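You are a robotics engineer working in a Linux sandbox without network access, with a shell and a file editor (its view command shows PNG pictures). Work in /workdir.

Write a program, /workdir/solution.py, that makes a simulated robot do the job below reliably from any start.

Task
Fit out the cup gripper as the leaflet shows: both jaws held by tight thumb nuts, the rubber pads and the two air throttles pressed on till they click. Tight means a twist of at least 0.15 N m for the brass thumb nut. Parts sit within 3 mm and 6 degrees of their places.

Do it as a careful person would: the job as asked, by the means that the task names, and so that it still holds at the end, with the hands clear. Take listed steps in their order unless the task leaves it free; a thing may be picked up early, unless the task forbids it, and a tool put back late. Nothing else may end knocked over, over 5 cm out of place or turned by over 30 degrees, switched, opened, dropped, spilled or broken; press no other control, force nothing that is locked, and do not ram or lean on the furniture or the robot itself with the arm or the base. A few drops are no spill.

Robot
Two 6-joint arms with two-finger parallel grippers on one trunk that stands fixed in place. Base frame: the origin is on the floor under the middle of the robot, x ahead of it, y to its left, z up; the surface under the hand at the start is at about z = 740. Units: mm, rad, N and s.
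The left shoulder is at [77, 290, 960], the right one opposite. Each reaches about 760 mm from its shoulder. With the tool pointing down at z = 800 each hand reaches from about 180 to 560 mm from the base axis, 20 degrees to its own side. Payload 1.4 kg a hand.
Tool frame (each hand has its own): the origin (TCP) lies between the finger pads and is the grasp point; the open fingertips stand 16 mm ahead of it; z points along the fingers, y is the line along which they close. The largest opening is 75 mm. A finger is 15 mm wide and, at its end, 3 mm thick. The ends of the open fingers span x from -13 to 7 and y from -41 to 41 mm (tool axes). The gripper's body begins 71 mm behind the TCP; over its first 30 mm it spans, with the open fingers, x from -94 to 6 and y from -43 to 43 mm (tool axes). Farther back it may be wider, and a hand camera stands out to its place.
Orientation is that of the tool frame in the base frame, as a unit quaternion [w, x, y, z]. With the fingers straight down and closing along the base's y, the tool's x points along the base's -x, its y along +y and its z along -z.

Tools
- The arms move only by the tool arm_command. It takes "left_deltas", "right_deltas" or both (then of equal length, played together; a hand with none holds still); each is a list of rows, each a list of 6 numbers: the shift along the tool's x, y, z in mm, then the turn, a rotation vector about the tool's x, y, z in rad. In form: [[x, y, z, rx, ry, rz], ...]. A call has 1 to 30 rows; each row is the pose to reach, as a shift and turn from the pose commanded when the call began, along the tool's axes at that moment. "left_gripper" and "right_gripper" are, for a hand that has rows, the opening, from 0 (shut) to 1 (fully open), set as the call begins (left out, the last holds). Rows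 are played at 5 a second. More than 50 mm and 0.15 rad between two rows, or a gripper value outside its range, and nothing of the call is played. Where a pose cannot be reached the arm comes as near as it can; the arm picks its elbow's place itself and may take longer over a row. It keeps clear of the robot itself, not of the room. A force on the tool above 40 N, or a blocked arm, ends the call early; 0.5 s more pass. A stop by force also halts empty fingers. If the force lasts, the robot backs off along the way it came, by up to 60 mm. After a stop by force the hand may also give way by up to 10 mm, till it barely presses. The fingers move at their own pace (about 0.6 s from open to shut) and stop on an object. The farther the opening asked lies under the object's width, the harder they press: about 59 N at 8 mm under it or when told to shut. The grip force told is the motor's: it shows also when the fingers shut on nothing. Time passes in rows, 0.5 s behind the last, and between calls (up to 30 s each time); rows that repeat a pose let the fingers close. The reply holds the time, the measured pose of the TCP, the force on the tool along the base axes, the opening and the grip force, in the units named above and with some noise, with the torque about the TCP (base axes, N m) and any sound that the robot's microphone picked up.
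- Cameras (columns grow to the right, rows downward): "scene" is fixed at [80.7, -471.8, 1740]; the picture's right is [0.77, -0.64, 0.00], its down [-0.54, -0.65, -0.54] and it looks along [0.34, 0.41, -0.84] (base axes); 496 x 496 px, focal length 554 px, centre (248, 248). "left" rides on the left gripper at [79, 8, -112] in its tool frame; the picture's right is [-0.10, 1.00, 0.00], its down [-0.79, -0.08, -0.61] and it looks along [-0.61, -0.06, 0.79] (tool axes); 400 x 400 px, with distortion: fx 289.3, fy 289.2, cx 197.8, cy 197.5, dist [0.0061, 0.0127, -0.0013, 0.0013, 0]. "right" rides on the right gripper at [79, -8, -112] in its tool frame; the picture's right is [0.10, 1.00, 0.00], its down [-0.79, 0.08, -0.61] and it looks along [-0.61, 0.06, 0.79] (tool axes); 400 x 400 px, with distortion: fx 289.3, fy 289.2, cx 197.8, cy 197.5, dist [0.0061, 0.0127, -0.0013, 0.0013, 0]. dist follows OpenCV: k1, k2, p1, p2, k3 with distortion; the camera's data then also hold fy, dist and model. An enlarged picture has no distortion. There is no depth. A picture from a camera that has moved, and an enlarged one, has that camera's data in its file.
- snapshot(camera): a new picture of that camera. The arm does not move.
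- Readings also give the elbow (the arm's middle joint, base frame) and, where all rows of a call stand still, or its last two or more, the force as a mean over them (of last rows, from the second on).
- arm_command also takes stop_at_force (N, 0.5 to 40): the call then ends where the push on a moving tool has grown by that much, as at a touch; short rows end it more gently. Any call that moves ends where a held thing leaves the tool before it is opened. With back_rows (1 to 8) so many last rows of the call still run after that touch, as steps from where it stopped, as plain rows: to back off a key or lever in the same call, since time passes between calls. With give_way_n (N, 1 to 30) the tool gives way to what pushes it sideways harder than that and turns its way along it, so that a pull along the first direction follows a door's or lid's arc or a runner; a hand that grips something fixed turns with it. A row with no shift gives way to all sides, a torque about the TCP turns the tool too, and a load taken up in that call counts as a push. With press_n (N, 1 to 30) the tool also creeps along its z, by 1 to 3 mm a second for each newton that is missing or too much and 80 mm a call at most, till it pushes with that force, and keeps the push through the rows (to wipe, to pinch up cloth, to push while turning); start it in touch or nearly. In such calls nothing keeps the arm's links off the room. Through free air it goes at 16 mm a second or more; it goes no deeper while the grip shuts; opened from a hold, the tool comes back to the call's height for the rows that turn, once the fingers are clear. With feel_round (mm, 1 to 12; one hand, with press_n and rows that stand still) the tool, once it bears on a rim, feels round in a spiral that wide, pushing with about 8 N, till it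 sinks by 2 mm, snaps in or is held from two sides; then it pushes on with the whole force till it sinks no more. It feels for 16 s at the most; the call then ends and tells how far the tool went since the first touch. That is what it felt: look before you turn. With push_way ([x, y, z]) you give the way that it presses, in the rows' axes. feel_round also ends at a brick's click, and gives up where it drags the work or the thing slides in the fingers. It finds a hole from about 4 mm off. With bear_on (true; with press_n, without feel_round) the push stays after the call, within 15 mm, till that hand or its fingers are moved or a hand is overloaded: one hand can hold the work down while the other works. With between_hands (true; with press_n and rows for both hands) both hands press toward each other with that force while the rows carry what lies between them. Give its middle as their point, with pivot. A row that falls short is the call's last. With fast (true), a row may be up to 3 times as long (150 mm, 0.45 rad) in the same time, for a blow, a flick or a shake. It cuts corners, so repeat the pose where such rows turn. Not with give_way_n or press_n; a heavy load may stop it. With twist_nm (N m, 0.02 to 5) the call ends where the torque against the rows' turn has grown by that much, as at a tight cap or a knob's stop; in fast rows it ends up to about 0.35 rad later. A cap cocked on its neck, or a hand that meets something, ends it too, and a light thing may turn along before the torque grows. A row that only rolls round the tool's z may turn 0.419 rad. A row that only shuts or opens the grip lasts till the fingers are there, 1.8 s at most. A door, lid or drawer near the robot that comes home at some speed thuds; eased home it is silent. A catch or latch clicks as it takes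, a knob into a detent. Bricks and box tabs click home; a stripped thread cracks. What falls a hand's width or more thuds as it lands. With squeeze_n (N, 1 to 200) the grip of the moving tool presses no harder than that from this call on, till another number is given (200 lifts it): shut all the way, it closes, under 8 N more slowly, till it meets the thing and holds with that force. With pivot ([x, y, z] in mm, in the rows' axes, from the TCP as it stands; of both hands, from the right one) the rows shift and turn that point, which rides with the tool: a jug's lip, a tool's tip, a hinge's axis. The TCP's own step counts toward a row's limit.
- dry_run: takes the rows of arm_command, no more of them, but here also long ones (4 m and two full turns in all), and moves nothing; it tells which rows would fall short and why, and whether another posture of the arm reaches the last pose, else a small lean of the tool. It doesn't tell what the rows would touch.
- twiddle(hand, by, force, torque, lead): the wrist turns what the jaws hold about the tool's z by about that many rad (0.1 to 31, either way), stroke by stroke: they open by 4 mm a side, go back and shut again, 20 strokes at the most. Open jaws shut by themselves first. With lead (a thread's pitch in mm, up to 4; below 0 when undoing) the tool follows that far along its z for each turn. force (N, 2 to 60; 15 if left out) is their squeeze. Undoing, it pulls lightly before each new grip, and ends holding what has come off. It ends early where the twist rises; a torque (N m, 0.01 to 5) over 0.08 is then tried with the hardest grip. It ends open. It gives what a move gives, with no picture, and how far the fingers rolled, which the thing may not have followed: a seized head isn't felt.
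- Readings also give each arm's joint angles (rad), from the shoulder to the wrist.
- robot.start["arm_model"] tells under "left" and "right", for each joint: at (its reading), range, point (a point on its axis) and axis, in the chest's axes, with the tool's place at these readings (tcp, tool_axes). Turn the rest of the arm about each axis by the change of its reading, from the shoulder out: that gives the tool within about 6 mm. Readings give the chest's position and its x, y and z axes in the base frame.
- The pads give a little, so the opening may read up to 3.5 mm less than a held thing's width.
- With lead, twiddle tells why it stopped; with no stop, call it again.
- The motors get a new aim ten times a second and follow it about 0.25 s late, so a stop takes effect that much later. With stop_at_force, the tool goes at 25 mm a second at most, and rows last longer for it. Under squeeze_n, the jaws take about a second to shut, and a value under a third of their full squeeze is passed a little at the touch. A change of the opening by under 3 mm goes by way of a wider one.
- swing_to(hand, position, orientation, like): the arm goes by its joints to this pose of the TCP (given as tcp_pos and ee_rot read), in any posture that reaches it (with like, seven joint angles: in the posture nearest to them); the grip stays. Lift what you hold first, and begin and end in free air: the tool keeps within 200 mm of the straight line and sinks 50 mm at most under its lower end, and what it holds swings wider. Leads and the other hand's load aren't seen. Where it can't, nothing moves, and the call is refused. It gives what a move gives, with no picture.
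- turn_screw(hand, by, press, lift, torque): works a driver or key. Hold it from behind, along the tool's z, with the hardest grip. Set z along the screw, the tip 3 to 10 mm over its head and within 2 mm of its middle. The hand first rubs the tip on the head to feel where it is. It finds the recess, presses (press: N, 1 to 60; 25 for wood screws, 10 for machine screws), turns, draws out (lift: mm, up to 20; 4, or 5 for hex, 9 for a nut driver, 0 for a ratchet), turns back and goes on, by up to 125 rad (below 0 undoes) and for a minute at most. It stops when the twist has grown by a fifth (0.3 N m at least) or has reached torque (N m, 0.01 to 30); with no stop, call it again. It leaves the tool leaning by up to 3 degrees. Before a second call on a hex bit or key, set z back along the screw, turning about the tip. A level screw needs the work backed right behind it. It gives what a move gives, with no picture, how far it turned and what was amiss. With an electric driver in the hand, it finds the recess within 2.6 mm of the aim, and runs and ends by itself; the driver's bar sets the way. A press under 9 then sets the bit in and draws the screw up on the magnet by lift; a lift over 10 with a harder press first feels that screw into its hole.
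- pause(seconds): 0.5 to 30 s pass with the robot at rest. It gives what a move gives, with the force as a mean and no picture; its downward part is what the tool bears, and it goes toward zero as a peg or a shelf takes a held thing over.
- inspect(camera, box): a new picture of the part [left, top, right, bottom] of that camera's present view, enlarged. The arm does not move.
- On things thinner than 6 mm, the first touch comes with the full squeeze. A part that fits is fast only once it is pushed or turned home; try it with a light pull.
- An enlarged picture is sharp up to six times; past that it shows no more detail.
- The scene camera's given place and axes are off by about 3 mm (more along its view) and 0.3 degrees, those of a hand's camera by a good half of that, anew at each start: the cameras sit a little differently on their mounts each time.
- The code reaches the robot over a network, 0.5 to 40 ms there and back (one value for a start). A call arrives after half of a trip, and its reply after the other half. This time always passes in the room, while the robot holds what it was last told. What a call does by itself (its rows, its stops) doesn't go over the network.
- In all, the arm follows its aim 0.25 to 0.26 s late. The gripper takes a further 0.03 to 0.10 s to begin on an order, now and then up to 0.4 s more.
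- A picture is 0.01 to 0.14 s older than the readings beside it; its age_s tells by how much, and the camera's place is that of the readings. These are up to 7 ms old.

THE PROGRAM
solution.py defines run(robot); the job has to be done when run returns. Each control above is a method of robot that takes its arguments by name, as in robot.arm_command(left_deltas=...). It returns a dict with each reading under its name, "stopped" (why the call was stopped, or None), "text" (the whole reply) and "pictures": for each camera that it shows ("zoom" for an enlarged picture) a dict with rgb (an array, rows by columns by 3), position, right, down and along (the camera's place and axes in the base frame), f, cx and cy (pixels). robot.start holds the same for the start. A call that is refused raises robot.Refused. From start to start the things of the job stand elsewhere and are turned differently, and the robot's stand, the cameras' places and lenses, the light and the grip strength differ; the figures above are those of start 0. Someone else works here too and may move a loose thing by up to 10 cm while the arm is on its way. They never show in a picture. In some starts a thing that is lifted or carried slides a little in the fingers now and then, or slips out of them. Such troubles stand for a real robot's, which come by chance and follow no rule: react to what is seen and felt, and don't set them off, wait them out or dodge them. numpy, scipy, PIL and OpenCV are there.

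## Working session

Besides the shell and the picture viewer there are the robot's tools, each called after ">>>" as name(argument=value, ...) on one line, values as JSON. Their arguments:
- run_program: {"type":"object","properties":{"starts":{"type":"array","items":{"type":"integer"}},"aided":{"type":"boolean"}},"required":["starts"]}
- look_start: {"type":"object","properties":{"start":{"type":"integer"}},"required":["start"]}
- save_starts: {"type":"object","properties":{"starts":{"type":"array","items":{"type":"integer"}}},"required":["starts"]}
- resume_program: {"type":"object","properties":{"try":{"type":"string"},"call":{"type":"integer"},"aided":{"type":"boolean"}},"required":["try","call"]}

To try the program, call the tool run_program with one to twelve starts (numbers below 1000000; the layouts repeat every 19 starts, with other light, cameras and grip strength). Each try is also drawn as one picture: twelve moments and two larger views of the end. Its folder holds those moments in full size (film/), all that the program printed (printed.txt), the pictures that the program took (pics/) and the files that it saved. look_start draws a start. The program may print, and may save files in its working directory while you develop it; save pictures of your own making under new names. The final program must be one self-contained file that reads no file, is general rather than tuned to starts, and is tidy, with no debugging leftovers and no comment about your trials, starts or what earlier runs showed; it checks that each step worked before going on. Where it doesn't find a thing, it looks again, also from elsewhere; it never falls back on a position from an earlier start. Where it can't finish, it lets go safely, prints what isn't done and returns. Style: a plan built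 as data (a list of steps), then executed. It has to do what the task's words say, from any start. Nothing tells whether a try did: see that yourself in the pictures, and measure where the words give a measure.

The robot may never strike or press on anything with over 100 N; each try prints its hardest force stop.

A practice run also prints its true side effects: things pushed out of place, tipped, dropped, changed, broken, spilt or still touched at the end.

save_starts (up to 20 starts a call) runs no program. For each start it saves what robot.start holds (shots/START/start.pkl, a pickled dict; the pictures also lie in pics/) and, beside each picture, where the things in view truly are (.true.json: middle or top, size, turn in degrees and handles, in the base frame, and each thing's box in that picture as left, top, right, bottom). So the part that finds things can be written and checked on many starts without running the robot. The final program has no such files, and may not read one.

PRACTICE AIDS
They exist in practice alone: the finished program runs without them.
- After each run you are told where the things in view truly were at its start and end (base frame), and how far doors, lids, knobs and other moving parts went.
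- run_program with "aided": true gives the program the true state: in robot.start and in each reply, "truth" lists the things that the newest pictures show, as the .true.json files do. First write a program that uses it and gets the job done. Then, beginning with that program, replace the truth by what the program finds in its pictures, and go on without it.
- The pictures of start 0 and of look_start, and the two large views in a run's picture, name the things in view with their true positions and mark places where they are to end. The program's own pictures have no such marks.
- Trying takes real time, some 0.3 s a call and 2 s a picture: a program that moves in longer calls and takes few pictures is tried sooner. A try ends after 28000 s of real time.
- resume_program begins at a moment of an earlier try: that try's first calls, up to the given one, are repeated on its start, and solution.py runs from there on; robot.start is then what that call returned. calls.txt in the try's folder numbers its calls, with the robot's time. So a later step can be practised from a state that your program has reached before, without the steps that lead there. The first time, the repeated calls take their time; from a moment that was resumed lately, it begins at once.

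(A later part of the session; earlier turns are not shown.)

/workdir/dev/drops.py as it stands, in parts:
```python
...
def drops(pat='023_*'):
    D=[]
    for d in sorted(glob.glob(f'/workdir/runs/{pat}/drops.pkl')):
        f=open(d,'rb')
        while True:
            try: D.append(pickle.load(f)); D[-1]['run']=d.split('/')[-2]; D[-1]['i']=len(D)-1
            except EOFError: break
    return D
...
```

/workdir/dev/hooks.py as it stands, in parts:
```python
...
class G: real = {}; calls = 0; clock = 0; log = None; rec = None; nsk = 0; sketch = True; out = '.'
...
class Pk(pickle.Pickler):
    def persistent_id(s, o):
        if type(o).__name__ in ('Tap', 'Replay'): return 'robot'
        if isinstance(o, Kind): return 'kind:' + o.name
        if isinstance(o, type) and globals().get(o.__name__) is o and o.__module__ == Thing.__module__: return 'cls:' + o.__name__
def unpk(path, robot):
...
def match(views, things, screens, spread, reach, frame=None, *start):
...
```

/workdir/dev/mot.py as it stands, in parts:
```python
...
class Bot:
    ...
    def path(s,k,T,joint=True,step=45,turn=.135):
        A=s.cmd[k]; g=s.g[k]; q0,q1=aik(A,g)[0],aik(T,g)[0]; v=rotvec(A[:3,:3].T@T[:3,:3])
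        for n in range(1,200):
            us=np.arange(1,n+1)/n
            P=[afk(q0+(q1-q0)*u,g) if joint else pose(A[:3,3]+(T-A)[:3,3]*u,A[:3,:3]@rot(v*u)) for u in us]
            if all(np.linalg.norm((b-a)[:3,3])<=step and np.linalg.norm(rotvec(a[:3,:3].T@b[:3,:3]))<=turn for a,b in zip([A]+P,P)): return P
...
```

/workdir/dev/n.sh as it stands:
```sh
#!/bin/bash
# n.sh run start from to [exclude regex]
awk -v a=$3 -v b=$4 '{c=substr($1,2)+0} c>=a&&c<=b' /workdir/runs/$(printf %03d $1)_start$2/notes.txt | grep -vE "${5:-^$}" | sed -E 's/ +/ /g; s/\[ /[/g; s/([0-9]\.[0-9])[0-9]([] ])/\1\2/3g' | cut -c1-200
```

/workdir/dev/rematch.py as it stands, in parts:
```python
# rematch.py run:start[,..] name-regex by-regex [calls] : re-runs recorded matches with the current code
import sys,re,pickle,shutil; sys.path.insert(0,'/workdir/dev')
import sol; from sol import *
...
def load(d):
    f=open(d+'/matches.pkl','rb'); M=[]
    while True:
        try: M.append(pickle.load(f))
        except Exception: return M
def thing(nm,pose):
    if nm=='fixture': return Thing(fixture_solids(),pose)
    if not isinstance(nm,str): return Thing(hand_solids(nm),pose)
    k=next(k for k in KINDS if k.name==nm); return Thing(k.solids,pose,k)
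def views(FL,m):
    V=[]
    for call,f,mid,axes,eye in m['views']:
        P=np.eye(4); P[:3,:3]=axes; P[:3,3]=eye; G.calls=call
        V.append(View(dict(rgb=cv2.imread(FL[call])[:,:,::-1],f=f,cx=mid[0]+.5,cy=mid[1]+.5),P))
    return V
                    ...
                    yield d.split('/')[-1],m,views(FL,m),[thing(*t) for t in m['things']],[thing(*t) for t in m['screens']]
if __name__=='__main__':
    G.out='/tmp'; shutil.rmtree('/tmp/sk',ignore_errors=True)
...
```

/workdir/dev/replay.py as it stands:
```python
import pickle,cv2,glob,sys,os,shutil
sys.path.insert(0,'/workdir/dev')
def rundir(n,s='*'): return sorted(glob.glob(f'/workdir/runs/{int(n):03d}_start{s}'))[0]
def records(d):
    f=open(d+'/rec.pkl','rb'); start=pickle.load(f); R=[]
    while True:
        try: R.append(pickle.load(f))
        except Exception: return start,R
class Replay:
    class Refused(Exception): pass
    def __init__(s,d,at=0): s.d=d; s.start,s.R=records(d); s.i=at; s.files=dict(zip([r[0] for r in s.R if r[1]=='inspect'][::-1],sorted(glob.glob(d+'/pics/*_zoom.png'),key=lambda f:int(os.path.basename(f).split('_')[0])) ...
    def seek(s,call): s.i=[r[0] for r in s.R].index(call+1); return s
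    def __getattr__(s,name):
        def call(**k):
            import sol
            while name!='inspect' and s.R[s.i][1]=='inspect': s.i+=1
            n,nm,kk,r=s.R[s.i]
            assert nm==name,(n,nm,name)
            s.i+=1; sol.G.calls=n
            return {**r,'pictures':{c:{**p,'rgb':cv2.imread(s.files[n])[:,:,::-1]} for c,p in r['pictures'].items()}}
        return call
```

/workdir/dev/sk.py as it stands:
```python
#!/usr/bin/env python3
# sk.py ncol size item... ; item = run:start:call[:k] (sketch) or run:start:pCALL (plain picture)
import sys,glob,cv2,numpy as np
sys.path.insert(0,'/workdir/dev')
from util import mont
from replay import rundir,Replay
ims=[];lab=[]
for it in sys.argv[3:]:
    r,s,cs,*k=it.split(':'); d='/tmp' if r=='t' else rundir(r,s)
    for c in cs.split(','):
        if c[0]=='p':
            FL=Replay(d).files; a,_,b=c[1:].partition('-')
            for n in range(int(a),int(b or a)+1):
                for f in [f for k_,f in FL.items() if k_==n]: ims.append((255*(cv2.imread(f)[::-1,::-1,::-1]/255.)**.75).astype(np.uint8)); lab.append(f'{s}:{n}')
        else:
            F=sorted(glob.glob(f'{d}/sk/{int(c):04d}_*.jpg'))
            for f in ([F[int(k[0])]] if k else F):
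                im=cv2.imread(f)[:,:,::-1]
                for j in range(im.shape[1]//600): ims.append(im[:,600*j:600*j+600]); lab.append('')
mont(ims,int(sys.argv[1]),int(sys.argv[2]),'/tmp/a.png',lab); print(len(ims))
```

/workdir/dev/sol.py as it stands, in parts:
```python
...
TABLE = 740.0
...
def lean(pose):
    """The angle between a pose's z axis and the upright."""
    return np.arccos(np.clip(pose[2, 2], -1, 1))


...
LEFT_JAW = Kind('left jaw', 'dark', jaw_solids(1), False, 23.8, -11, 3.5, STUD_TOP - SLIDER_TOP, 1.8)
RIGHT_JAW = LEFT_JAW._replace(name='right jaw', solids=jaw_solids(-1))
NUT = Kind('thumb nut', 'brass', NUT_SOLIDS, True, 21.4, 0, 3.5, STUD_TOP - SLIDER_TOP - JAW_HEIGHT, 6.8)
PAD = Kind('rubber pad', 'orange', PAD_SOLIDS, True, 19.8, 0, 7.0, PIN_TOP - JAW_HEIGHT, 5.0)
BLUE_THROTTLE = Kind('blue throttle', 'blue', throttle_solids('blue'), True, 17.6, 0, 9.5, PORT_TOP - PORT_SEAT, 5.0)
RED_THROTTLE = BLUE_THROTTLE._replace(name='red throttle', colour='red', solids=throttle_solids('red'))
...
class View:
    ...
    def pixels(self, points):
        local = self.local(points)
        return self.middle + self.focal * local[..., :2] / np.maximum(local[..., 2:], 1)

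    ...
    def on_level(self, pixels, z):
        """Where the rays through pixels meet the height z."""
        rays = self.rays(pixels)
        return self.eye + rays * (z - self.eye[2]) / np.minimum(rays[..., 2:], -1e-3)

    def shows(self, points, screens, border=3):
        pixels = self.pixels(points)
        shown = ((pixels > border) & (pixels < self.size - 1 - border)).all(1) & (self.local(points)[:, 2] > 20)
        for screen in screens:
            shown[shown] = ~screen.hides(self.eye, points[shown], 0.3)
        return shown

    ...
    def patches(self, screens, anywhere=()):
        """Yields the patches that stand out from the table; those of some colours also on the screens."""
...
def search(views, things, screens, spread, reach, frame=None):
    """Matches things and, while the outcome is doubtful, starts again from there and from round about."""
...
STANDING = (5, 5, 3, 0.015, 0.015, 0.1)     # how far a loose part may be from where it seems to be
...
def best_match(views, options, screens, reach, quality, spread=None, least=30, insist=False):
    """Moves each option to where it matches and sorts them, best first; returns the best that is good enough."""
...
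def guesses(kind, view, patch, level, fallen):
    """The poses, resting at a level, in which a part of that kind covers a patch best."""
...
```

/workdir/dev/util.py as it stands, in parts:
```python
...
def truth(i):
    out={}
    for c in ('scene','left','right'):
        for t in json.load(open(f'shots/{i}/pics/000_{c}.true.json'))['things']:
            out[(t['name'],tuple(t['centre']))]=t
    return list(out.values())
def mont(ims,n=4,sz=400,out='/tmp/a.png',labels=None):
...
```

>>> run_program(starts=[22,27,37,1,4,9,11,14], aided=true)

```text
start 22: the program ran to its end; ended at 697 s after 322 calls; force stops 0; side effects: none; picture: runs/024_start22/film.png
truly, at the start (base frame, mm): left gripper jaw middle [513.0, -176.0, 755.0], turned 85.0 degrees; right gripper jaw middle [619.0, 181.0, 755.0], turned 117.0 degrees; brass thumb nut middle [533.0, -298.0, 747.0], turned 63.0 degrees; brass thumb nut middle [449.0, -249.0, 747.0], turned 172.0 degrees; rubber grip pad middle [375.0, 396.0, 752.0], turned 160.0 degrees; rubber grip pad middle [430.0, 326.0, 752.0], turned 67.0 degrees; rubber grip pad middle [566.0, 367.0, 752.0], turned 28.0 degrees; rubber grip pad middle [690.0, 311.0, 752.0], turned 67.0 degrees; blue air throttle middle [485.0, -374.0, 757.0], turned 99.0 degrees; red air throttle middle [765.0, -229.0, 757.0], turned 17.0 degrees
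truly, at the end (base frame, mm): left gripper jaw middle [579.0, 60.0, 821.0], turned -92.0 degrees; right gripper jaw middle [578.0, -19.0, 821.0], turned -90.0 degrees; brass thumb nut middle [533.0, -298.0, 747.0], turned 63.0 degrees; brass thumb nut middle [449.0, -249.0, 747.0], turned 172.0 degrees; rubber grip pad middle [375.0, 396.0, 752.0], turned 160.0 degrees; rubber grip pad middle [430.0, 326.0, 752.0], turned 67.0 degrees; rubber grip pad middle [566.0, 367.0, 752.0], turned 28.0 degrees; rubber grip pad middle [690.0, 311.0, 752.0], turned 67.0 degrees; blue air throttle middle [485.0, -374.0, 757.0], turned 99.0 degrees; red air throttle middle [765.0, -229.0, 757.0], turned 17.0 degrees; gripper leaflet middle [877.0, 48.0, 873.0], turned -88.0 degrees
Setback: dropped on purpose
Setback: dropped on purpose
Setback: dropped on purpose
Setback: dropped on purpose
Setback: left hand out of reach, approached as far as the arm can

start 27: the program ran to its end; ended at 117 s after 101 calls; force stops 0; side effects: none; picture: runs/024_start27/film.png
truly, at the start (base frame, mm): left gripper jaw middle [397.0, -128.0, 755.0], turned -62.0 degrees; right gripper jaw middle [567.0, 137.0, 755.0], turned -83.0 degrees; brass thumb nut middle [483.0, -226.0, 747.0], turned -29.0 degrees; brass thumb nut middle [528.0, -287.0, 747.0], turned -61.0 degrees; rubber grip pad middle [488.0, 297.0, 752.0], turned 77.0 degrees; rubber grip pad middle [438.0, 143.0, 752.0], turned -150.0 degrees; rubber grip pad middle [657.0, 322.0, 752.0], turned -72.0 degrees; rubber grip pad middle [436.0, 258.0, 752.0], turned 17.0 degrees; blue air throttle middle [617.0, -195.0, 757.0], turned 33.0 degrees; red air throttle middle [574.0, -322.0,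 757.0], turned 90.0 degrees
truly, at the end (base frame, mm): left gripper jaw middle [528.0, 58.0, 821.0], turned -90.0 degrees; right gripper jaw middle [528.0, -18.0, 821.0], turned -90.0 degrees; brass thumb nut middle [483.0, -226.0, 747.0], turned -29.0 degrees; brass thumb nut middle [528.0, -287.0, 747.0], turned -61.0 degrees; rubber grip pad middle [488.0, 297.0, 752.0], turned 77.0 degrees; rubber grip pad middle [438.0, 143.0, 752.0], turned -150.0 degrees; rubber grip pad middle [657.0, 322.0, 752.0], turned -72.0 degrees; rubber grip pad middle [436.0, 258.0, 752.0], turned 17.0 degrees; blue air throttle middle [617.0, -195.0, 757.0], turned 33.0 degrees; red air throttle middle [574.0, -322.0, 757.0], turned 90.0 degrees; gripper leaflet middle [815.0, 116.0, 873.0], turned -92.0 degrees

start 37: the program ran to its end; ended at 277 s after 213 calls; force stops 0; side effects: none; picture: runs/024_start37/film.png
truly, at the start (base frame, mm): left gripper jaw middle [447.0, -158.0, 755.0], turned 153.0 degrees; right gripper jaw middle [453.0, 125.0, 755.0], turned -55.0 degrees; brass thumb nut middle [358.0, -253.0, 747.0], turned 9.0 degrees; rubber grip pad middle [427.0, 383.0, 752.0], turned 132.0 degrees; rubber grip pad middle [337.0, 251.0, 752.0], turned -169.0 degrees; rubber grip pad middle [622.0, 331.0, 752.0], turned 117.0 degrees; rubber grip pad middle [476.0, 271.0, 752.0], turned -85.0 degrees; blue air throttle middle [585.0, -324.0, 757.0], turned 4.0 degrees; red air throttle middle [525.0, -388.0, 757.0], turned 141.0 degrees
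truly, at the end (base frame, mm): left gripper jaw middle [528.0, 59.0, 821.0], turned -90.0 degrees; right gripper jaw middle [529.0, -19.0, 821.0], turned -90.0 degrees; brass thumb nut middle [543.0, -300.0, 747.0], turned 91.0 degrees; rubber grip pad middle [427.0, 383.0, 752.0], turned 132.0 degrees; rubber grip pad middle [337.0, 251.0, 752.0], turned -169.0 degrees; rubber grip pad middle [622.0, 331.0, 752.0], turned 117.0 degrees; rubber grip pad middle [476.0, 271.0, 752.0], turned -85.0 degrees; blue air throttle middle [585.0, -324.0, 757.0], turned 4.0 degrees; red air throttle middle [525.0, -388.0, 757.0], turned 141.0 degrees; gripper leaflet middle [785.0, 42.0, 873.0], turned -87.0 degrees
Setback: dropped on purpose
Setback: dropped on purpose

start 1: the program ran to its end; ended at 258 s after 167 calls; force stops 0; side effects: none; picture: runs/024_start1/film.png
truly, at the start (base frame, mm): left gripper jaw middle [367.0, -23.0, 755.0], turned -131.0 degrees; right gripper jaw middle [350.0, 128.0, 755.0], turned -175.0 degrees; brass thumb nut middle [557.0, -77.0, 747.0], turned 163.0 degrees; brass thumb nut middle [464.0, -162.0, 747.0], turned 153.0 degrees; rubber grip pad middle [482.0, 351.0, 752.0], turned 4.0 degrees; rubber grip pad middle [555.0, 205.0, 752.0], turned -83.0 degrees; rubber grip pad middle [507.0, 287.0, 752.0], turned -52.0 degrees; rubber grip pad middle [601.0, 230.0, 752.0], turned 147.0 degrees; blue air throttle middle [493.0, -254.0, 757.0], turned 172.0 degrees; red air throttle middle [692.0, -177.0, 757.0], turned 103.0 degrees
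truly, at the end (base frame, mm): left gripper jaw middle [529.0, 109.0, 821.0], turned -90.0 degrees; right gripper jaw middle [528.0, 32.0, 821.0], turned -90.0 degrees; brass thumb nut middle [557.0, -77.0, 747.0], turned 163.0 degrees; brass thumb nut middle [464.0, -162.0, 747.0], turned 153.0 degrees; rubber grip pad middle [482.0, 351.0, 752.0], turned 4.0 degrees; rubber grip pad middle [507.0, 287.0, 752.0], turned -52.0 degrees; blue air throttle middle [493.0, -254.0, 757.0], turned 172.0 degrees; red air throttle middle [692.0, -177.0, 757.0], turned 103.0 degrees; gripper leaflet middle [813.0, 187.0, 873.0], turned -76.0 degrees
Setback: the right jaw does not sit in the fingers as it was taken
Setback: dropped on purpose

start 4: the program ran to its end; ended at 451 s after 294 calls; force stops 0; side effects: none; picture: runs/024_start4/film.png
truly, at the start (base frame, mm): left gripper jaw middle [326.0, 41.0, 755.0], turned 153.0 degrees; right gripper jaw middle [477.0, 247.0, 755.0], turned 111.0 degrees; brass thumb nut middle [422.0, -74.0, 747.0], turned 12.0 degrees; brass thumb nut middle [295.0, -110.0, 747.0], turned 124.0 degrees; rubber grip pad middle [373.0, 371.0, 752.0], turned -171.0 degrees; rubber grip pad middle [533.0, 397.0, 752.0], turned -88.0 degrees; rubber grip pad middle [504.0, 351.0, 752.0], turned -139.0 degrees; rubber grip pad middle [578.0, 339.0, 752.0], turned -73.0 degrees; blue air throttle middle [667.0, -293.0, 757.0], turned 162.0 degrees; red air throttle middle [557.0, -170.0, 757.0], turned 117.0 degrees
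truly, at the end (base frame, mm): left gripper jaw middle [528.0, 159.0, 821.0], turned -90.0 degrees; right gripper jaw middle [528.0, 82.0, 821.0], turned -90.0 degrees; rubber grip pad middle [373.0, 371.0, 752.0], turned -171.0 degrees; rubber grip pad middle [533.0, 397.0, 752.0], turned -88.0 degrees; rubber grip pad middle [504.0, 351.0, 752.0], turned -139.0 degrees; rubber grip pad middle [578.0, 339.0, 752.0], turned -73.0 degrees; blue air throttle middle [667.0, -293.0, 757.0], turned 162.0 degrees; gripper leaflet middle [789.0, 125.0, 873.0], turned -96.0 degrees
Setback: dropped on purpose
Setback: dropped on purpose
Setback: dropped on purpose
Setback: dropped on purpose
Setback: the right jaw does not sit in the fingers as it was taken

start 9: the program ran to its end; ended at 288 s after 196 calls; force stops 0; side effects: none; picture: runs/024_start9/film.png
truly, at the start (base frame, mm): left gripper jaw middle [376.0, -93.0, 755.0], turned 167.0 degrees; right gripper jaw middle [495.0, 145.0, 755.0], turned 19.0 degrees; brass thumb nut middle [505.0, -126.0, 747.0], turned 154.0 degrees; brass thumb nut middle [501.0, -258.0, 747.0], turned 130.0 degrees; rubber grip pad middle [553.0, 325.0, 752.0], turned 124.0 degrees; rubber grip pad middle [413.0, 75.0, 752.0], turned -65.0 degrees; rubber grip pad middle [438.0, 248.0, 752.0], turned 120.0 degrees; rubber grip pad middle [701.0, 175.0, 752.0], turned -76.0 degrees; blue air throttle middle [424.0, -308.0, 757.0], turned -124.0 degrees; red air throttle middle [626.0, -211.0, 757.0], turned -173.0 degrees
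truly, at the end (base frame, mm): left gripper jaw middle [528.0, 9.0, 821.0], turned -90.0 degrees; right gripper jaw middle [529.0, -69.0, 821.0], turned -90.0 degrees; brass thumb nut middle [505.0, -126.0, 747.0], turned 154.0 degrees; brass thumb nut middle [501.0, -258.0, 747.0], turned 130.0 degrees; rubber grip pad middle [553.0, 325.0, 752.0], turned 124.0 degrees; rubber grip pad middle [413.0, 75.0, 752.0], turned -65.0 degrees; rubber grip pad middle [438.0, 248.0, 752.0], turned 120.0 degrees; rubber grip pad middle [701.0, 175.0, 752.0], turned -76.0 degrees; blue air throttle middle [424.0, -308.0, 757.0], turned -124.0 degrees; red air throttle middle [626.0, -211.0, 757.0], turned -173.0 degrees; gripper leaflet middle [815.0, -125.0, 873.0], turned -92.0 degrees
Setback: dropped on purpose
Setback: dropped on purpose

start 11: the program ran to its end; ended at 154 s after 131 calls; force stops 0; side effects: none; picture: runs/024_start11/film.png
truly, at the start (base frame, mm): left gripper jaw middle [388.0, -186.0, 755.0], turned -100.0 degrees; right gripper jaw middle [338.0, 22.0, 755.0], turned 58.0 degrees; brass thumb nut middle [335.0, -281.0, 747.0], turned 2.0 degrees; brass thumb nut middle [406.0, -295.0, 747.0], turned 146.0 degrees; rubber grip pad middle [411.0, 308.0, 752.0], turned -9.0 degrees; rubber grip pad middle [473.0, 263.0, 752.0], turned 125.0 degrees; rubber grip pad middle [516.0, 350.0, 752.0], turned 140.0 degrees; rubber grip pad middle [483.0, 183.0, 752.0], turned 173.0 degrees; blue air throttle middle [543.0, -363.0, 757.0], turned 174.0 degrees; red air throttle middle [647.0, -253.0, 757.0], turned -123.0 degrees
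truly, at the end (base frame, mm): left gripper jaw middle [529.0, 9.0, 821.0], turned -90.0 degrees; right gripper jaw middle [528.0, -69.0, 821.0], turned -90.0 degrees; brass thumb nut middle [335.0, -281.0, 747.0], turned 2.0 degrees; brass thumb nut middle [406.0, -295.0, 747.0], turned 146.0 degrees; rubber grip pad middle [411.0, 308.0, 752.0], turned -9.0 degrees; rubber grip pad middle [473.0, 263.0, 752.0], turned 125.0 degrees; rubber grip pad middle [516.0, 350.0, 752.0], turned 140.0 degrees; rubber grip pad middle [483.0, 183.0, 752.0], turned 173.0 degrees; blue air throttle middle [543.0, -363.0, 757.0], turned 174.0 degrees; red air throttle middle [647.0, -253.0, 757.0], turned -123.0 degrees; gripper leaflet middle [804.0, -52.0, 873.0], turned -98.0 degrees

start 14: the program ran to its end; ended at 511 s after 299 calls; force stops 0; side effects: none; picture: runs/024_start14/film.png
truly, at the start (base frame, mm): left gripper jaw middle [519.0, -156.0, 755.0], turned 14.0 degrees; right gripper jaw middle [413.0, 97.0, 755.0], turned 37.0 degrees; brass thumb nut middle [519.0, -304.0, 747.0], turned 107.0 degrees; brass thumb nut middle [435.0, -411.0, 747.0], turned -84.0 degrees; rubber grip pad middle [408.0, 233.0, 752.0], turned 84.0 degrees; rubber grip pad middle [585.0, 289.0, 752.0], turned 60.0 degrees; rubber grip pad middle [583.0, 337.0, 752.0], turned -6.0 degrees; rubber grip pad middle [676.0, 259.0, 752.0], turned 109.0 degrees; blue air throttle middle [646.0, -335.0, 757.0], turned -117.0 degrees; red air throttle middle [532.0, -262.0, 757.0], turned -31.0 degrees
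truly, at the end (base frame, mm): left gripper jaw middle [282.0, -104.0, 755.0], turned 122.0 degrees; right gripper jaw middle [528.0, -19.0, 821.0], turned -90.0 degrees; brass thumb nut middle [519.0, -304.0, 747.0], turned 107.0 degrees; rubber grip pad middle [408.0, 233.0, 752.0], turned 84.0 degrees; rubber grip pad middle [585.0, 289.0, 752.0], turned 60.0 degrees; rubber grip pad middle [583.0, 337.0, 752.0], turned -6.0 degrees; blue air throttle middle [646.0, -335.0, 757.0], turned -117.0 degrees; red air throttle middle [532.0, -262.0, 757.0], turned -31.0 degrees; gripper leaflet middle [802.0, -19.0, 873.0], turned -77.0 degrees
Setback: dropped on purpose
Setback: left hand out of reach, approached as far as the arm can
Setback: left hand out of reach, approached as far as the arm can
Setback: left hand out of reach, approached as far as the arm can
Setback: left hand out of reach, approached as far as the arm can
Setback: left hand out of reach, approached as far as the arm can
Setback: left hand out of reach, approached as far as the arm can
Setback: left hand out of reach, approached as far as the arm can
Setback: left hand out of reach, approached as far as the arm can
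FAILED left jaw
Setback: dropped on purpose
```

```bash
cd /workdir; for s in 22 37 1 4 9 14; do echo "== $s"; awk '/begin left jaw/,0' runs/024_start$s/notes.txt | grep -E "DROP|SETBACK|found|gone|implaus|cpu|trouble" | grep -v "on purpose" | sed -E 's/ +/ /g; s/\[ /[/g; s/([0-9]\.[0-9])[0-9]+/\1/g; s/\.0([],])/\1/g' | cut -c1-190 | head -24; done
```

```text
== 22
[80 99s] DROP left jaw 12 21 [375. -75. 892.] [('left', [399, -94, 754], -146, 90), ('righ', [619, 181, 755], 117, 0)] fixture [608. 11.]
[92 117s] found left jaw [391.5 -97.3 751.4] -2.5 lean 1.5
[115 171s] found left jaw [425.5 -7.2 754.1] -1.6 lean 0.0
[131 208s] DROP left jaw 3 19 [424. -7. 852.] [('left', [434, -1, 755], 172, 0), ('righ', [619, 181, 755], 117, 0)] fixture [608. 11.]
[142 222s] found left jaw [428.3 -4.3 753.8] -1.7 lean 0.0
[174 269s] found right jaw [616.5 173.0 752.3] -2.7 lean 0.0
[178 288s] gone rubber pad [669.9 327.4 750.6]
[193 312s] DROP right jaw 16 24 [415. 19. 889.] [('left', [578, 59, 821], -90, 0), ('righ', [414, 23, 755], 31, 0)] fixture [608. 11.]
[205 331s] found right jaw [408.2 13.9 754.7] 2.0 lean 0.0
[220 363s] DROP right jaw 16 23 [523. -17. 893.] [('left', [579, 60, 821], -92, 0), ('righ', [410, 142, 754], -87, 90)] fixture [608. 11.]
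[257 552s] found right jaw [902.2 256.6 764.8 ] -3.0 lean 2.1
[264 584s] found right jaw [406.4 136.3 751.2] 1.6 lean 1.5
[283 626s] trouble left hand out of reach, approached as far as the arm can row 3 (row 3: the arm would meet the robot's body; short by 13.0 mm and 0.0 rad) [0.5 -0.7 -1.2] [1.2 0.8 0. 2.0 -
[283 626s] SETBACK left hand out of reach, approached as far as the arm can [('carry_out', 1625), ('seat_jaw', 1422), ('bring', 1380), ('fetch', 1290), ('set_down', 1267), ('let_go', 1256), 
[297 648s] found right jaw [376.5 -42.6 753] 1.5 lean 0.0
[322 697s] cpu 294.7 {'arm_command': 422, 'swing_to': 3, 'inspect': 249, 'snapshot': 4}
== 37
[99 106s] DROP left jaw 6 13 [384. -78. 892.] [('left', [390, -78, 755], 165, 0), ('righ', [453, 125, 755], -55, 0)] fixture [557. 21.]
[111 124s] found left jaw [384.5 -75.4 753.8] -1.8 lean 0.0
[126 156s] DROP left jaw 10 20 [443. -14. 887.] [('left', [370, -55, 755], -173, 0), ('righ', [453, 125, 755], -55, 0)] fixture [557. 21.]
[136 165s] found left jaw [363.6 -54.6 754.2] -1.4 lean 0.0
[213 277s] cpu 51.3 {'arm_command': 227, 'swing_to': 1, 'inspect': 102, 'snapshot': 1}
== 1
[62 70s] found left jaw [286.9 -27.3 752.8] -0.6 lean 0.0
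[100 136s] SETBACK the right jaw does not sit in the fingers as it was taken [('carry_out', 1625), ('seat_jaw', 1422), ('bring', 1380), ('fetch', 1285), ('pick', 1237), ('check_grip', 1248)]
[105 144s] DROP right jaw 5 10 [337. -31. 893.] [('left', [529, 109, 821], -90, 0), ('righ', [340, -48, 754], -160, 90)] fixture [568. 62.]
[116 158s] found right jaw [342.7 -51.9 750.7] 0.3 lean 1.5
[142 211s] found right jaw [292.2 -98.1 752] -0.3 lean 0.0
[167 258s] cpu 61.2 {'arm_command': 208, 'swing_to': 1, 'inspect': 80, 'snapshot': 1}
== 4
[96 107s] found red throttle [569.3 -156.1 748.9] 0.8 lean 1.5
[109 125s] DROP left jaw 3 22 [323. 53. 843.] [('left', [324, 43, 755], 153, 0), ('righ', [477, 247, 755], 111, 0)] fixture [561. 138.]
[119 135s] found left jaw [325.5 52.3 752.8] -2.0 lean 0.0
[135 163s] DROP left jaw 4 22 [321. 55. 873.] [('left', [322, 45, 755], 153, 0), ('righ', [477, 247, 755], 111, 0)] fixture [561. 138.]
[145 173s] found left jaw [323.3 54.0 752.6] -2.0 lean 0.0
[175 216s] found right jaw [472.0 263.3 753.6 ] -2.7 lean 0.0
[195 267s] DROP right jaw 5 31 [473. 243. 891.] [('left', [528, 159, 821], -90, 0), ('righ', [478, 228, 755], 102, 0)] fixture [561. 138.]
[210 276s] found right jaw [474.0 245.3 754] -2.8 lean 0.0
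[221 322s] found thumb nut [423.9 -62.4 747.6] 0.0 lean 0.0
[233 341s] DROP right jaw 11 16 [359. 21. 890.] [('left', [528, 159, 821], -90, 0), ('righ', [354, 8, 755], 116, 0)] fixture [561. 138.]
[244 355s] found right jaw [355.5 19.1 752.8] -2.6 lean 0.0
[256 386s] SETBACK the right jaw does not sit in the fingers as it was taken [('carry_out', 1625), ('seat_jaw', 1422), ('bring', 1380), ('fetch', 1285), ('pick', 1237), ('check_grip', 1248)]
[267 399s] found right jaw [354.3 18.1 753.5] -2.7 lean 0.0
[294 451s] cpu 159.8 {'arm_command': 303, 'swing_to': 1, 'inspect': 189, 'snapshot': 3}
== 9
[131 158s] DROP right jaw 8 15 [374. 73. 893.] [('left', [528, 9, 821], -90, 0), ('righ', [370, 70, 755], 7, 0)] fixture [567. -22.]
[143 177s] found right jaw [372.1 72.0 752.6] 1.7 lean 0.0
[158 210s] DROP right jaw 3 19 [372. 78. 851.] [('left', [528, 9, 821], -90, 0), ('righ', [370, 69, 755], 8, 0)] fixture [567. -22.]
[171 224s] found right jaw [372.7 72.4 753.8] 1.7 lean 0.0
[196 288s] cpu 70.0 {'arm_command': 214, 'swing_to': 1, 'inspect': 106, 'snapshot': 2}
== 14
[57 57s] gone red throttle [544.2 -275.4 759.8]
[58 57s] found red throttle [542.1 -248.2 760] 0.0 lean 0.0
[59 57s] found thumb nut [532.0 -291. 747.7] -0.0 lean 0.0
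[60 57s] found blue throttle [658.5 -317.2 758.6] -0.1 lean 0.0
[61 57s] found left jaw [528.3 -143. 752.7] 1.8 lean 0.0
[79 106s] DROP left jaw 22 30 [352. -7. 891.] [('left', [359, -21, 756], -162, 90), ('righ', [413, 97, 755], 37, 0)] fixture [565. 35.]
[92 124s] found left jaw [362.5 -12.3 750.6 ] -2.7 lean 1.5
[112 176s] found left jaw [288.3 -100.1 753.6] -2.5 lean 0.0
[119 199s] trouble left hand out of reach, approached as far as the arm can row 5 (row 5: the arm would meet the robot's body; short by 7.0 mm and 0.0 rad) [-0.3 -0.2 1. ] [1.1 0.8 0. 1.3 0.
[119 199s] SETBACK left hand out of reach, approached as far as the arm can [('carry_out', 1625), ('seat_jaw', 1422), ('bring', 1380), ('fetch', 1285), ('pick', 1228), ('move', 814), ('play'
[136 229s] trouble left hand out of reach, approached as far as the arm can row 4 (row 4: the arm would meet the robot's body; short by 5.0 mm and 0.0 rad) [-1.7 2. 0.2] [1.1 0.8 0. 1.3 0.7 
[136 229s] SETBACK left hand out of reach, approached as far as the arm can [('carry_out', 1625), ('seat_jaw', 1422), ('bring', 1380), ('fetch', 1285), ('pick', 1228), ('move', 814), ('play'
[153 260s] trouble left hand out of reach, approached as far as the arm can row 4 (row 4: the arm would meet the robot's body; short by 7.0 mm and 0.0 rad) [-1.2 0.4 0.8] [1.1 0.8 0. 1.3 0.7
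[153 260s] SETBACK left hand out of reach, approached as far as the arm can [('carry_out', 1625), ('seat_jaw', 1422), ('bring', 1380), ('fetch', 1285), ('pick', 1228), ('move', 814), ('play'
[170 289s] trouble left hand out of reach, approached as far as the arm can row 4 (row 4: the arm would meet the robot's body; short by 8.0 mm and 0.0 rad) [0.6 -1.3 -0.3] [1.1 0.8 0. 1.3 0.
[170 289s] SETBACK left hand out of reach, approached as far as the arm can [('carry_out', 1625), ('seat_jaw', 1422), ('bring', 1380), ('fetch', 1285), ('pick', 1228), ('move', 814), ('play'
[187 319s] trouble left hand out of reach, approached as far as the arm can row 4 (row 4: the arm would meet the robot's body; short by 7.0 mm and 0.0 rad) [-0.7 -0.9 1. ] [1.1 0.8 0. 1.3 0.
[187 319s] SETBACK left hand out of reach, approached as far as the arm can [('carry_out', 1625), ('seat_jaw', 1422), ('bring', 1380), ('fetch', 1285), ('pick', 1228), ('move', 814), ('play'
[204 349s] trouble left hand out of reach, approached as far as the arm can row 4 (row 4: the arm would meet the robot's body; short by 5.0 mm and 0.0 rad) [-0.2 0.6 0.8] [1.1 0.8 0. 1.3 0.7
[204 349s] SETBACK left hand out of reach, approached as far as the arm can [('carry_out', 1625), ('seat_jaw', 1422), ('bring', 1380), ('fetch', 1285), ('pick', 1228), ('move', 814), ('play'
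[221 380s] trouble left hand out of reach, approached as far as the arm can row 4 (row 4: the arm would meet the robot's body; short by 7.0 mm and 0.0 rad) [1.4 0. 1.1] [1.1 0.8 0. 1.3 0.7 1
[221 380s] SETBACK left hand out of reach, approached as far as the arm can [('carry_out', 1625), ('seat_jaw', 1422), ('bring', 1380), ('fetch', 1285), ('pick', 1228), ('move', 814), ('play'
[238 410s] trouble left hand out of reach, approached as far as the arm can row 4 (row 4: the arm would meet the robot's body; short by 8.0 mm and 0.0 rad) [-0.8 0.9 0.7] [1.1 0.8 0. 1.4 0.7
[238 410s] SETBACK left hand out of reach, approached as far as the arm can [('carry_out', 1625), ('seat_jaw', 1422), ('bring', 1380), ('fetch', 1285), ('pick', 1228), ('move', 814), ('play'
```

```bash
cd /workdir; for s in 4 14 22; do echo "== $s"; awk '1; /begin left jaw/{exit}' runs/024_start$s/notes.txt | grep -E "found|gone|implaus|begin" | sed -E 's/ +/ /g; s/\[ /[/g; s/([0-9]\.[0-9])[0-9]+/\1/g; s/\.0([],])/\1/g; s/ lean 0.0//' | cut -c1-190 | tr '\n' ';'; echo; done; dev/n.sh 24 4 160 176 search; dev/n.sh 24 4 246 260; dev/n.sh 24 1 92 101
```

```text
== 4
[16 14s] found rubber pad [526.6 349.5 750.2 ] 0.0;[17 14s] found rubber pad [600.7 335.7 750.6] 0.1;[20 19s] found thumb nut [308.4 -116.2 746.5] 0.0;[21 19s] found thumb nut [435.9 -80.0 743.6 ] 0.1;[22 19s] found left jaw [342.2 37.7 750.1 ] -2.0;[23 19s] found right jaw [496.8 245.5 747.2] -2.7;[26 24s] found red throttle [569.3 -180.9 756] 0.1;[43 44s] gone rubber pad [600.7 335.7 750.6];[43 44s] gone rubber pad [526.6 349.5 750.2 ];[44 44s] found rubber pad [496.4 369.9 748.9] 0.0;[45 44s] found rubber pad [523.3 418.1 749.1] 0.0;[46 44s] found rubber pad [572.3 360.9 747.9] 0.0;[50 48s] found rubber pad [365.3 385.3 747.2] 0.1;[74 77s] gone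 red throttle [569.3 -180.9 756];[91 100s] CHECKPOINT begin left jaw;
== 14
[16 16s] found rubber pad [611.8 282.6 751.3] 0.0;[17 16s] found rubber pad [703.7 250.6 750.8] -0.0;[21 21s] found rubber pad [611.1 333.5 741.2] -0.0;[24 21s] found right jaw [433.6 90.4 749.3] 2.2;[27 26s] found red throttle [544.2 -275.4 759.8] 0.0;[28 26s] found thumb nut [448.7 -424.2 743.2] 0.1;[29 26s] found thumb nut [530.0 -316.9 750] 0.3;[30 26s] found blue throttle [657.1 -350.9 758.2] 0.0;[31 26s] found left jaw [537.3 -168.3 752.2] 1.8;[45 46s] found rubber pad [406.0 240.6 747.2] 0.0;[47 48s] gone rubber pad [703.7 250.6 750.8];[47 48s] gone rubber pad [611.8 282.6 751.3];[48 48s] found rubber pad [575.7 357.9 744.9] 0.1;[49 48s] found rubber pad [578.9 309.2 745.1] 0.1;[50 48s] found rubber pad [672.6 281.8 744] 0.1;[53 52s] CHECKPOINT begin left jaw;
== 22
[16 17s] found rubber pad [669.9 327.4 750.6] 0.1;[17 17s] found red throttle [754.0 -214.5 757.2] -0.1;[18 17s] found right jaw [599.7 193.2 754.7] -2.6;[21 22s] found thumb nut [436.2 -240.4 742.7] 0.0;[22 22s] found left jaw [499.9 -166.3 750.3] 3.0;[25 26s] found thumb nut [520.8 -288.8 741.7] -0.0;[41 46s] found rubber pad [427.8 323.7 748] -0.0;[42 46s] found rubber pad [566.1 363.3 745.6] -0.0;[45 49s] found rubber pad [372.6 395.7 746.4] 0.0;[60 71s] found rubber pad [693.2 302.1 744.8] -0.1;[64 77s] found blue throttle [469.4 -377.7 758.2] 0.0;[64 77s] CHECKPOINT begin left jaw;
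[161 204s] bearings 0.94 260 [-0.04 -0.6 0.1] [-1.3 -2.3 -1.3]
[161 204s] held 0.788 0.798 [-0.13 0.02 0.0 0.4 1.4 0.7]
[161 204s] sight [-1.02 0.21 22.3 4.8 7.6 1.3] F [1.2 -0.7 -0.4]
[162 209s] lower -0.2 3.5 [-0.59 0.25 -0.4 -0.1 -0.8 -3.6 ] F [3.2 -0.9 3.4]
[164 209s] bearings 0.86 342 [-0.57 0.0 -0.9 ] [-0.9 2.4 0.3]
[164 209s] held 0.695 0.704 [0.04 0. -0.11 0.1 3.6 1.3]
[164 209s] sight [0.03 0.2 0.34 0.8 0.3 -2.5] F [3.2 -0.9 3.4]
[165 210s] lower 0 0.0 [0.96 1.7 1.9 0.56 -5.9 -0.5] F [-0.7 0. -1.2]
[169 213s] bearings 0.93 395 [0.6 0.3 1.35] [-0.9 0.3 0.2]
[169 213s] seated [-0.02 0.07 -0.2 1.0 2.6 -3.6]
[169 213s] CHECKPOINT begin right jaw
[169 213s] no checkpoint PicklingError("Can't pickle <function seat_jaw at 0x7efd267425c0>: import of module '<run_path>' failed")
[175 216s] found right jaw [472.01 263.3 753.6 ] -2.734 lean 0.014
[249 373s] leg right jaw [4.4 185.68] 4.401 left tilt 0.5 at [-11. 0. 12.32] 23.8 from [306.1 -15.2 740.9] -2.6 0.007 to [588.2 105.9 805.9 ] 0.039 0.0 True
[251 380s] pick 0 miss [-3.36 3. -42.05] part [303.1 -12.9 740.5 -0.0 0.0 -2.6]
[253 384s] pick 1 miss [-0.59 0.82 -0.3 ] part [303.1 -12.8 740.9 -0.0 0.0 -2.6]
[254 384s] gripped 22.7 50.7
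[256 386s] held 0.053 0.248 [0.12 1.46 -0.8 -4.0 -37.1 3.2 ]
[256 386s] SETBACK the right jaw does not sit in the fingers as it was taken [('carry_out', 1625), ('seat_jaw', 1422), ('bring', 1380), ('fetch', 1285), ('pick', 1237), ('check_grip', 1248)]
[260 391s] CHECKPOINT begin right jaw
[260 391s] no checkpoint PicklingError("Can't pickle <function seat_jaw at 0x7efd267425c0>: import of module '<run_path>' failed")
[93 126s] leg right jaw [4.08 169.81] 4.076 left tilt 0.6 at [-11. 0. 12.5] 23.8 from [364.4 62.8 740.2] -1.514 0.016 to [592.7 28.7 805.9 ] -0.015 0.0 True
[95 130s] pick 0 miss [-0.86 1.18 -40.7] part [365.2 64.2 739.6 -0.0 0.0 -1.5]
[97 134s] pick 1 miss [0.67 -1.12 1.3] part [364.7 63.1 740.0 -0.0 0.0 -1.5]
[98 135s] gripped 22.9 54.0
[100 136s] held 0.14 0.286 [3.73 -0.2 -0.4 6.7 -11.6 -5.7]
[100 136s] SETBACK the right jaw does not sit in the fingers as it was taken [('carry_out', 1625), ('seat_jaw', 1422), ('bring', 1380), ('fetch', 1285), ('pick', 1237), ('check_grip', 1248)]
```

```bash
cd /workdir; python3 dev/sk.py 4 400 24:4:256 24:1:100 24:4:p253 24:4:p95,p96 24:4:96:-1
```

```text
8
```

View /tmp/a.png

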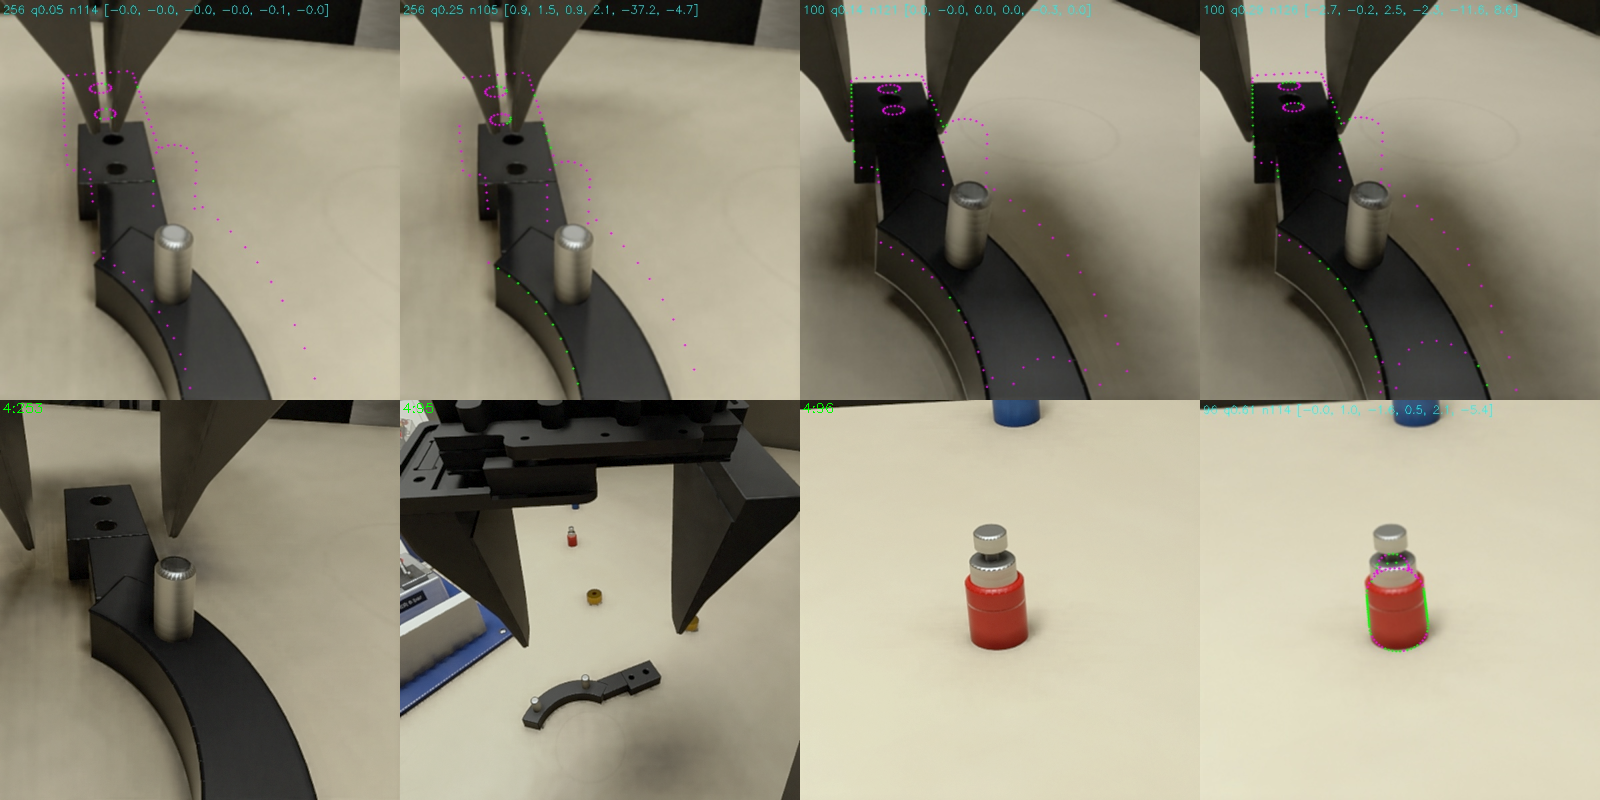

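```bash
cd /workdir; sed -i "s/        if isinstance(o, type) and globals/        if type(o).__name__ == 'function': return 'cls:' + o.__name__\n        if isinstance(o, type) and globals/; s/if type(o).__name__ == 'function': return/if type(o).__name__ == 'function' and globals().get(o.__name__) is o: return/" dev/hooks.py; cat > dev/scans.py <<'EOF'
import sys; sys.path.insert(0,'/workdir/dev')
from rematch import *
import util,glob
from util import mont
names={'left gripper jaw':LEFT_JAW,'right gripper jaw':RIGHT_JAW,'brass thumb nut':NUT,'rubber grip pad':PAD,'blue air throttle':BLUE_THROTTLE,'red air throttle':RED_THROTTLE}
def scans(pat):
    for d in sorted(glob.glob(f'/workdir/runs/{pat}')):
        FL=replay.Replay(d).files; seen=set(); T=pickle.load(open(d+'/rec.pkl','rb')).get('truth') or util.truth(int(d.split('start')[1])%19)
        for m in load(d):
            c=m['views'][0][0]
            if 'scan' in m['by'] and m['views'][0][1]<470 and c not in seen and len(m['screens'])==2 and c<60:
                seen.add(c); yield d.split('/')[-1],c,views(FL,m)[0],[thing(*t) for t in m['screens']],[(names[t['name']],np.array(t['centre'],float)) for t in T if t['name'] in names]
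if __name__=='__main__':
    G.sketch=False; G.out='/tmp'; from collections import Counter; C=Counter(); ims=[];lab=[]
    for d,c,V,S,T in scans(sys.argv[1]):
        P=list(V.patches(S))
        for k,p in T:
            if not re.search(sys.argv[2],k.name) or not V.shows(p+np.array(list(itertools.product((-1,1),(-1,1),(0,))))*(30 if k.round else 75),S,10).all() or norm(p-V.eye)>560: continue
            near=[q for q in P if q.colour==k.colour and norm(V.on_level(q.pixels.mean(0),p[2])-p)<40]
            O=[o for q in near for o in guesses(k,V,q,TABLE,False)]
            r='nopatch' if not near else 'noguess' if not O else 'ok' if best_match([V],O,S,8,.45) else 'nomatch'
            C[k.name,r]+=1
            if r!='ok':
                print(d,c,k.name,r,round(norm(p-V.eye)),[len(q.pixels) for q in near],[np.round(match([V],[o],S,STANDING,2)[1:],2) for o in O])
                u=V.pixels(p).astype(int).clip(50,550); ims.append(V.image[u[1]-50:u[1]+50,u[0]-50:u[0]+50][::-1,::-1].astype(np.uint8)); lab.append(f'{d[9:]}:{c}')
    print(sorted(C.items())); ims and mont(ims[:32],8,200,labels=lab)
EOF
python3 dev/scans.py '024_*' . & python3 dev/scans.py '022_*' . > /tmp/o1.txt; wait; cat /tmp/o1.txt; cat > /tmp/q.py <<'EOF'
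import sys,glob; sys.path.insert(0,'/workdir/dev')
from rematch import *
for m in load('/workdir/runs/024_start4'):
    if 'thr' in str(m['things'][0][0]) and m['views'][0][0]<97 and m['things'][0][1][1,3]<0 and lean(m['things'][0][1])<.5: print(m['views'][0][0],m['things'][0][0],m['things'][0][1][:3,3].round(),m['reach'],np.round(m['m'][1:],2))
EOF
python3 /tmp/q.py
```

```text
024_start1 20 right jaw nopatch 515 [] []
024_start1 26 blue throttle noguess 356 [108] []
024_start11 27 blue throttle noguess 383 [121] []
024_start11 27 red throttle noguess 447 [85] []
024_start11 32 thumb nut noguess 362 [65, 79] []
024_start11 32 blue throttle noguess 478 [64] []
024_start11 42 red throttle noguess 531 [58] []
024_start11 58 blue throttle noguess 393 [97] []
024_start14 42 left jaw noguess 471 [38] []
024_start22 24 blue throttle noguess 356 [139] []
024_start22 24 red throttle noguess 538 [66] []
024_start27 21 left jaw nomatch 410 [697, 32] [array([  0.37, 105.  ,   0.15])]
024_start37 25 blue throttle noguess 402 [86] []
024_start4 19 red throttle noguess 515 [92] []
024_start4 25 blue throttle noguess 465 [56] []
024_start4 49 right jaw nopatch 439 [] []
024_start9 28 red throttle noguess 443 [94] []
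024_start9 42 blue throttle noguess 554 [68] []
[(('blue throttle', 'noguess'), 8), (('blue throttle', 'ok'), 1), (('left jaw', 'noguess'), 1), (('left jaw', 'nomatch'), 1), (('left jaw', 'ok'), 6), (('red throttle', 'noguess'), 5), (('red throttle', 'ok'), 7), (('right jaw', 'nopatch'), 2), (('right jaw', 'ok'), 4), (('rubber pad', 'ok'), 46), (('thumb nut', 'noguess'), 1), (('thumb nut', 'ok'), 17)]
022_start21 18 blue throttle noguess 420 [104] []
022_start21 18 red throttle noguess 407 [120] []
022_start22 25 blue throttle noguess 356 [148] []
022_start22 29 blue throttle noguess 435 [77] []
022_start25 25 blue throttle noguess 483 [60] []
022_start25 25 red throttle noguess 494 [67] []
022_start26 22 red throttle noguess 507 [83] []
022_start26 29 blue throttle noguess 504 [40] []
022_start26 29 red throttle noguess 399 [100] []
022_start27 21 left jaw nomatch 410 [712, 14] [array([  0.38, 104.  ,   0.12])]
022_start27 25 red throttle noguess 398 [113] []
022_start29 28 blue throttle noguess 515 [55] []
022_start29 33 red throttle noguess 420 [112] []
022_start31 29 blue throttle noguess 336 [142] []
022_start31 42 red throttle nopatch 511 [] []
022_start36 26 blue throttle noguess 404 [86] []
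022_start36 26 red throttle noguess 410 [111] []
022_start36 37 red throttle noguess 520 [93] []
022_start37 27 blue throttle noguess 402 [83] []
022_start38 26 blue throttle noguess 410 [135] []
022_start38 33 blue throttle noguess 497 [65] []
022_start39 27 blue throttle noguess 355 [102] []
022_start42 27 blue throttle noguess 465 [57] []
022_start42 27 red throttle noguess 406 [112] []
022_start42 56 right jaw nopatch 440 [] []
[(('blue throttle', 'noguess'), 13), (('blue throttle', 'ok'), 1), (('left jaw', 'nomatch'), 1), (('left jaw', 'ok'), 11), (('red throttle', 'noguess'), 9), (('red throttle', 'nopatch'), 1), (('red throttle', 'ok'), 9), (('right jaw', 'nopatch'), 1), (('right jaw', 'ok'), 4), (('rubber pad', 'ok'), 63), (('thumb nut', 'ok'), 39)]
25 red throttle [ 567. -180.  740.] 8 [  0.97 115.     1.08]
26 red throttle [ 571. -180.  738.] 6 [  0.98 113.     0.21]
26 red throttle [ 570. -181.  738.] 5 [  0.98 113.     0.04]
26 red throttle [ 570. -181.  739.] 3 [  0.98 113.     0.01]
26 red throttle [ 570. -181.  739.] 3 [  0.98 113.     0.01]
26 red throttle [ 570. -181.  739.] 2 [  0.98 113.     0.  ]
43 blue throttle [767. -40. 740.] 8 [  0.55 114.     0.9 ]
47 blue throttle [769. -41. 743.] 6 [  0.23 115.     1.21]
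47 blue throttle [772. -44. 741.] 5 [  0.25 115.     0.67]
47 blue throttle [772. -45. 741.] 3 [  0.25 115.     0.71]
47 blue throttle [772. -46. 740.] 3 [  0.24 115.     0.4 ]
47 blue throttle [773. -46. 740.] 2 [  0.22 115.     0.48]
43 blue throttle [757.  -1. 740.] 8 [ 0.37 95.    1.67]
59 blue throttle [769. -54. 740.] 8 [  0.52 114.     0.76]
60 blue throttle [772. -56. 741.] 6 [  0.18 114.     0.75]
60 blue throttle [776. -59. 741.] 5 [  0.18 114.     0.23]
60 blue throttle [777. -60. 741.] 3 [  0.21 115.     0.59]
60 blue throttle [777. -60. 740.] 3 [  0.18 115.     0.39]
60 blue throttle [777. -61. 740.] 2 [  0.2  115.     0.39]
59 blue throttle [763. -13. 740.] 8 [  0.39 114.     0.93]
68 blue throttle [772. -31. 740.] 8 [  0.77 115.     0.78]
70 blue throttle [772. -35. 740.] 6 [  0.22 115.     0.24]
70 blue throttle [772. -35. 739.] 5 [  0.22 115.     0.09]
70 blue throttle [772. -35. 739.] 3 [  0.22 115.     0.1 ]
70 blue throttle [772. -36. 739.] 3 [  0.23 115.     0.05]
70 blue throttle [772. -36. 739.] 2 [  0.23 115.     0.08]
84 blue throttle [766. -42. 740.] 8 [ 0.57 90.    0.56]
87 blue throttle [769. -42. 740.] 6 [  0.23 110.     0.72]
87 blue throttle [772. -41. 742.] 5 [  0.24 104.     0.6 ]
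87 blue throttle [772. -42. 741.] 3 [  0.25 104.     0.47]
87 blue throttle [771. -41. 742.] 3 [  0.21 107.     0.58]
87 blue throttle [772. -41. 742.] 2 [  0.19 108.     0.57]
```

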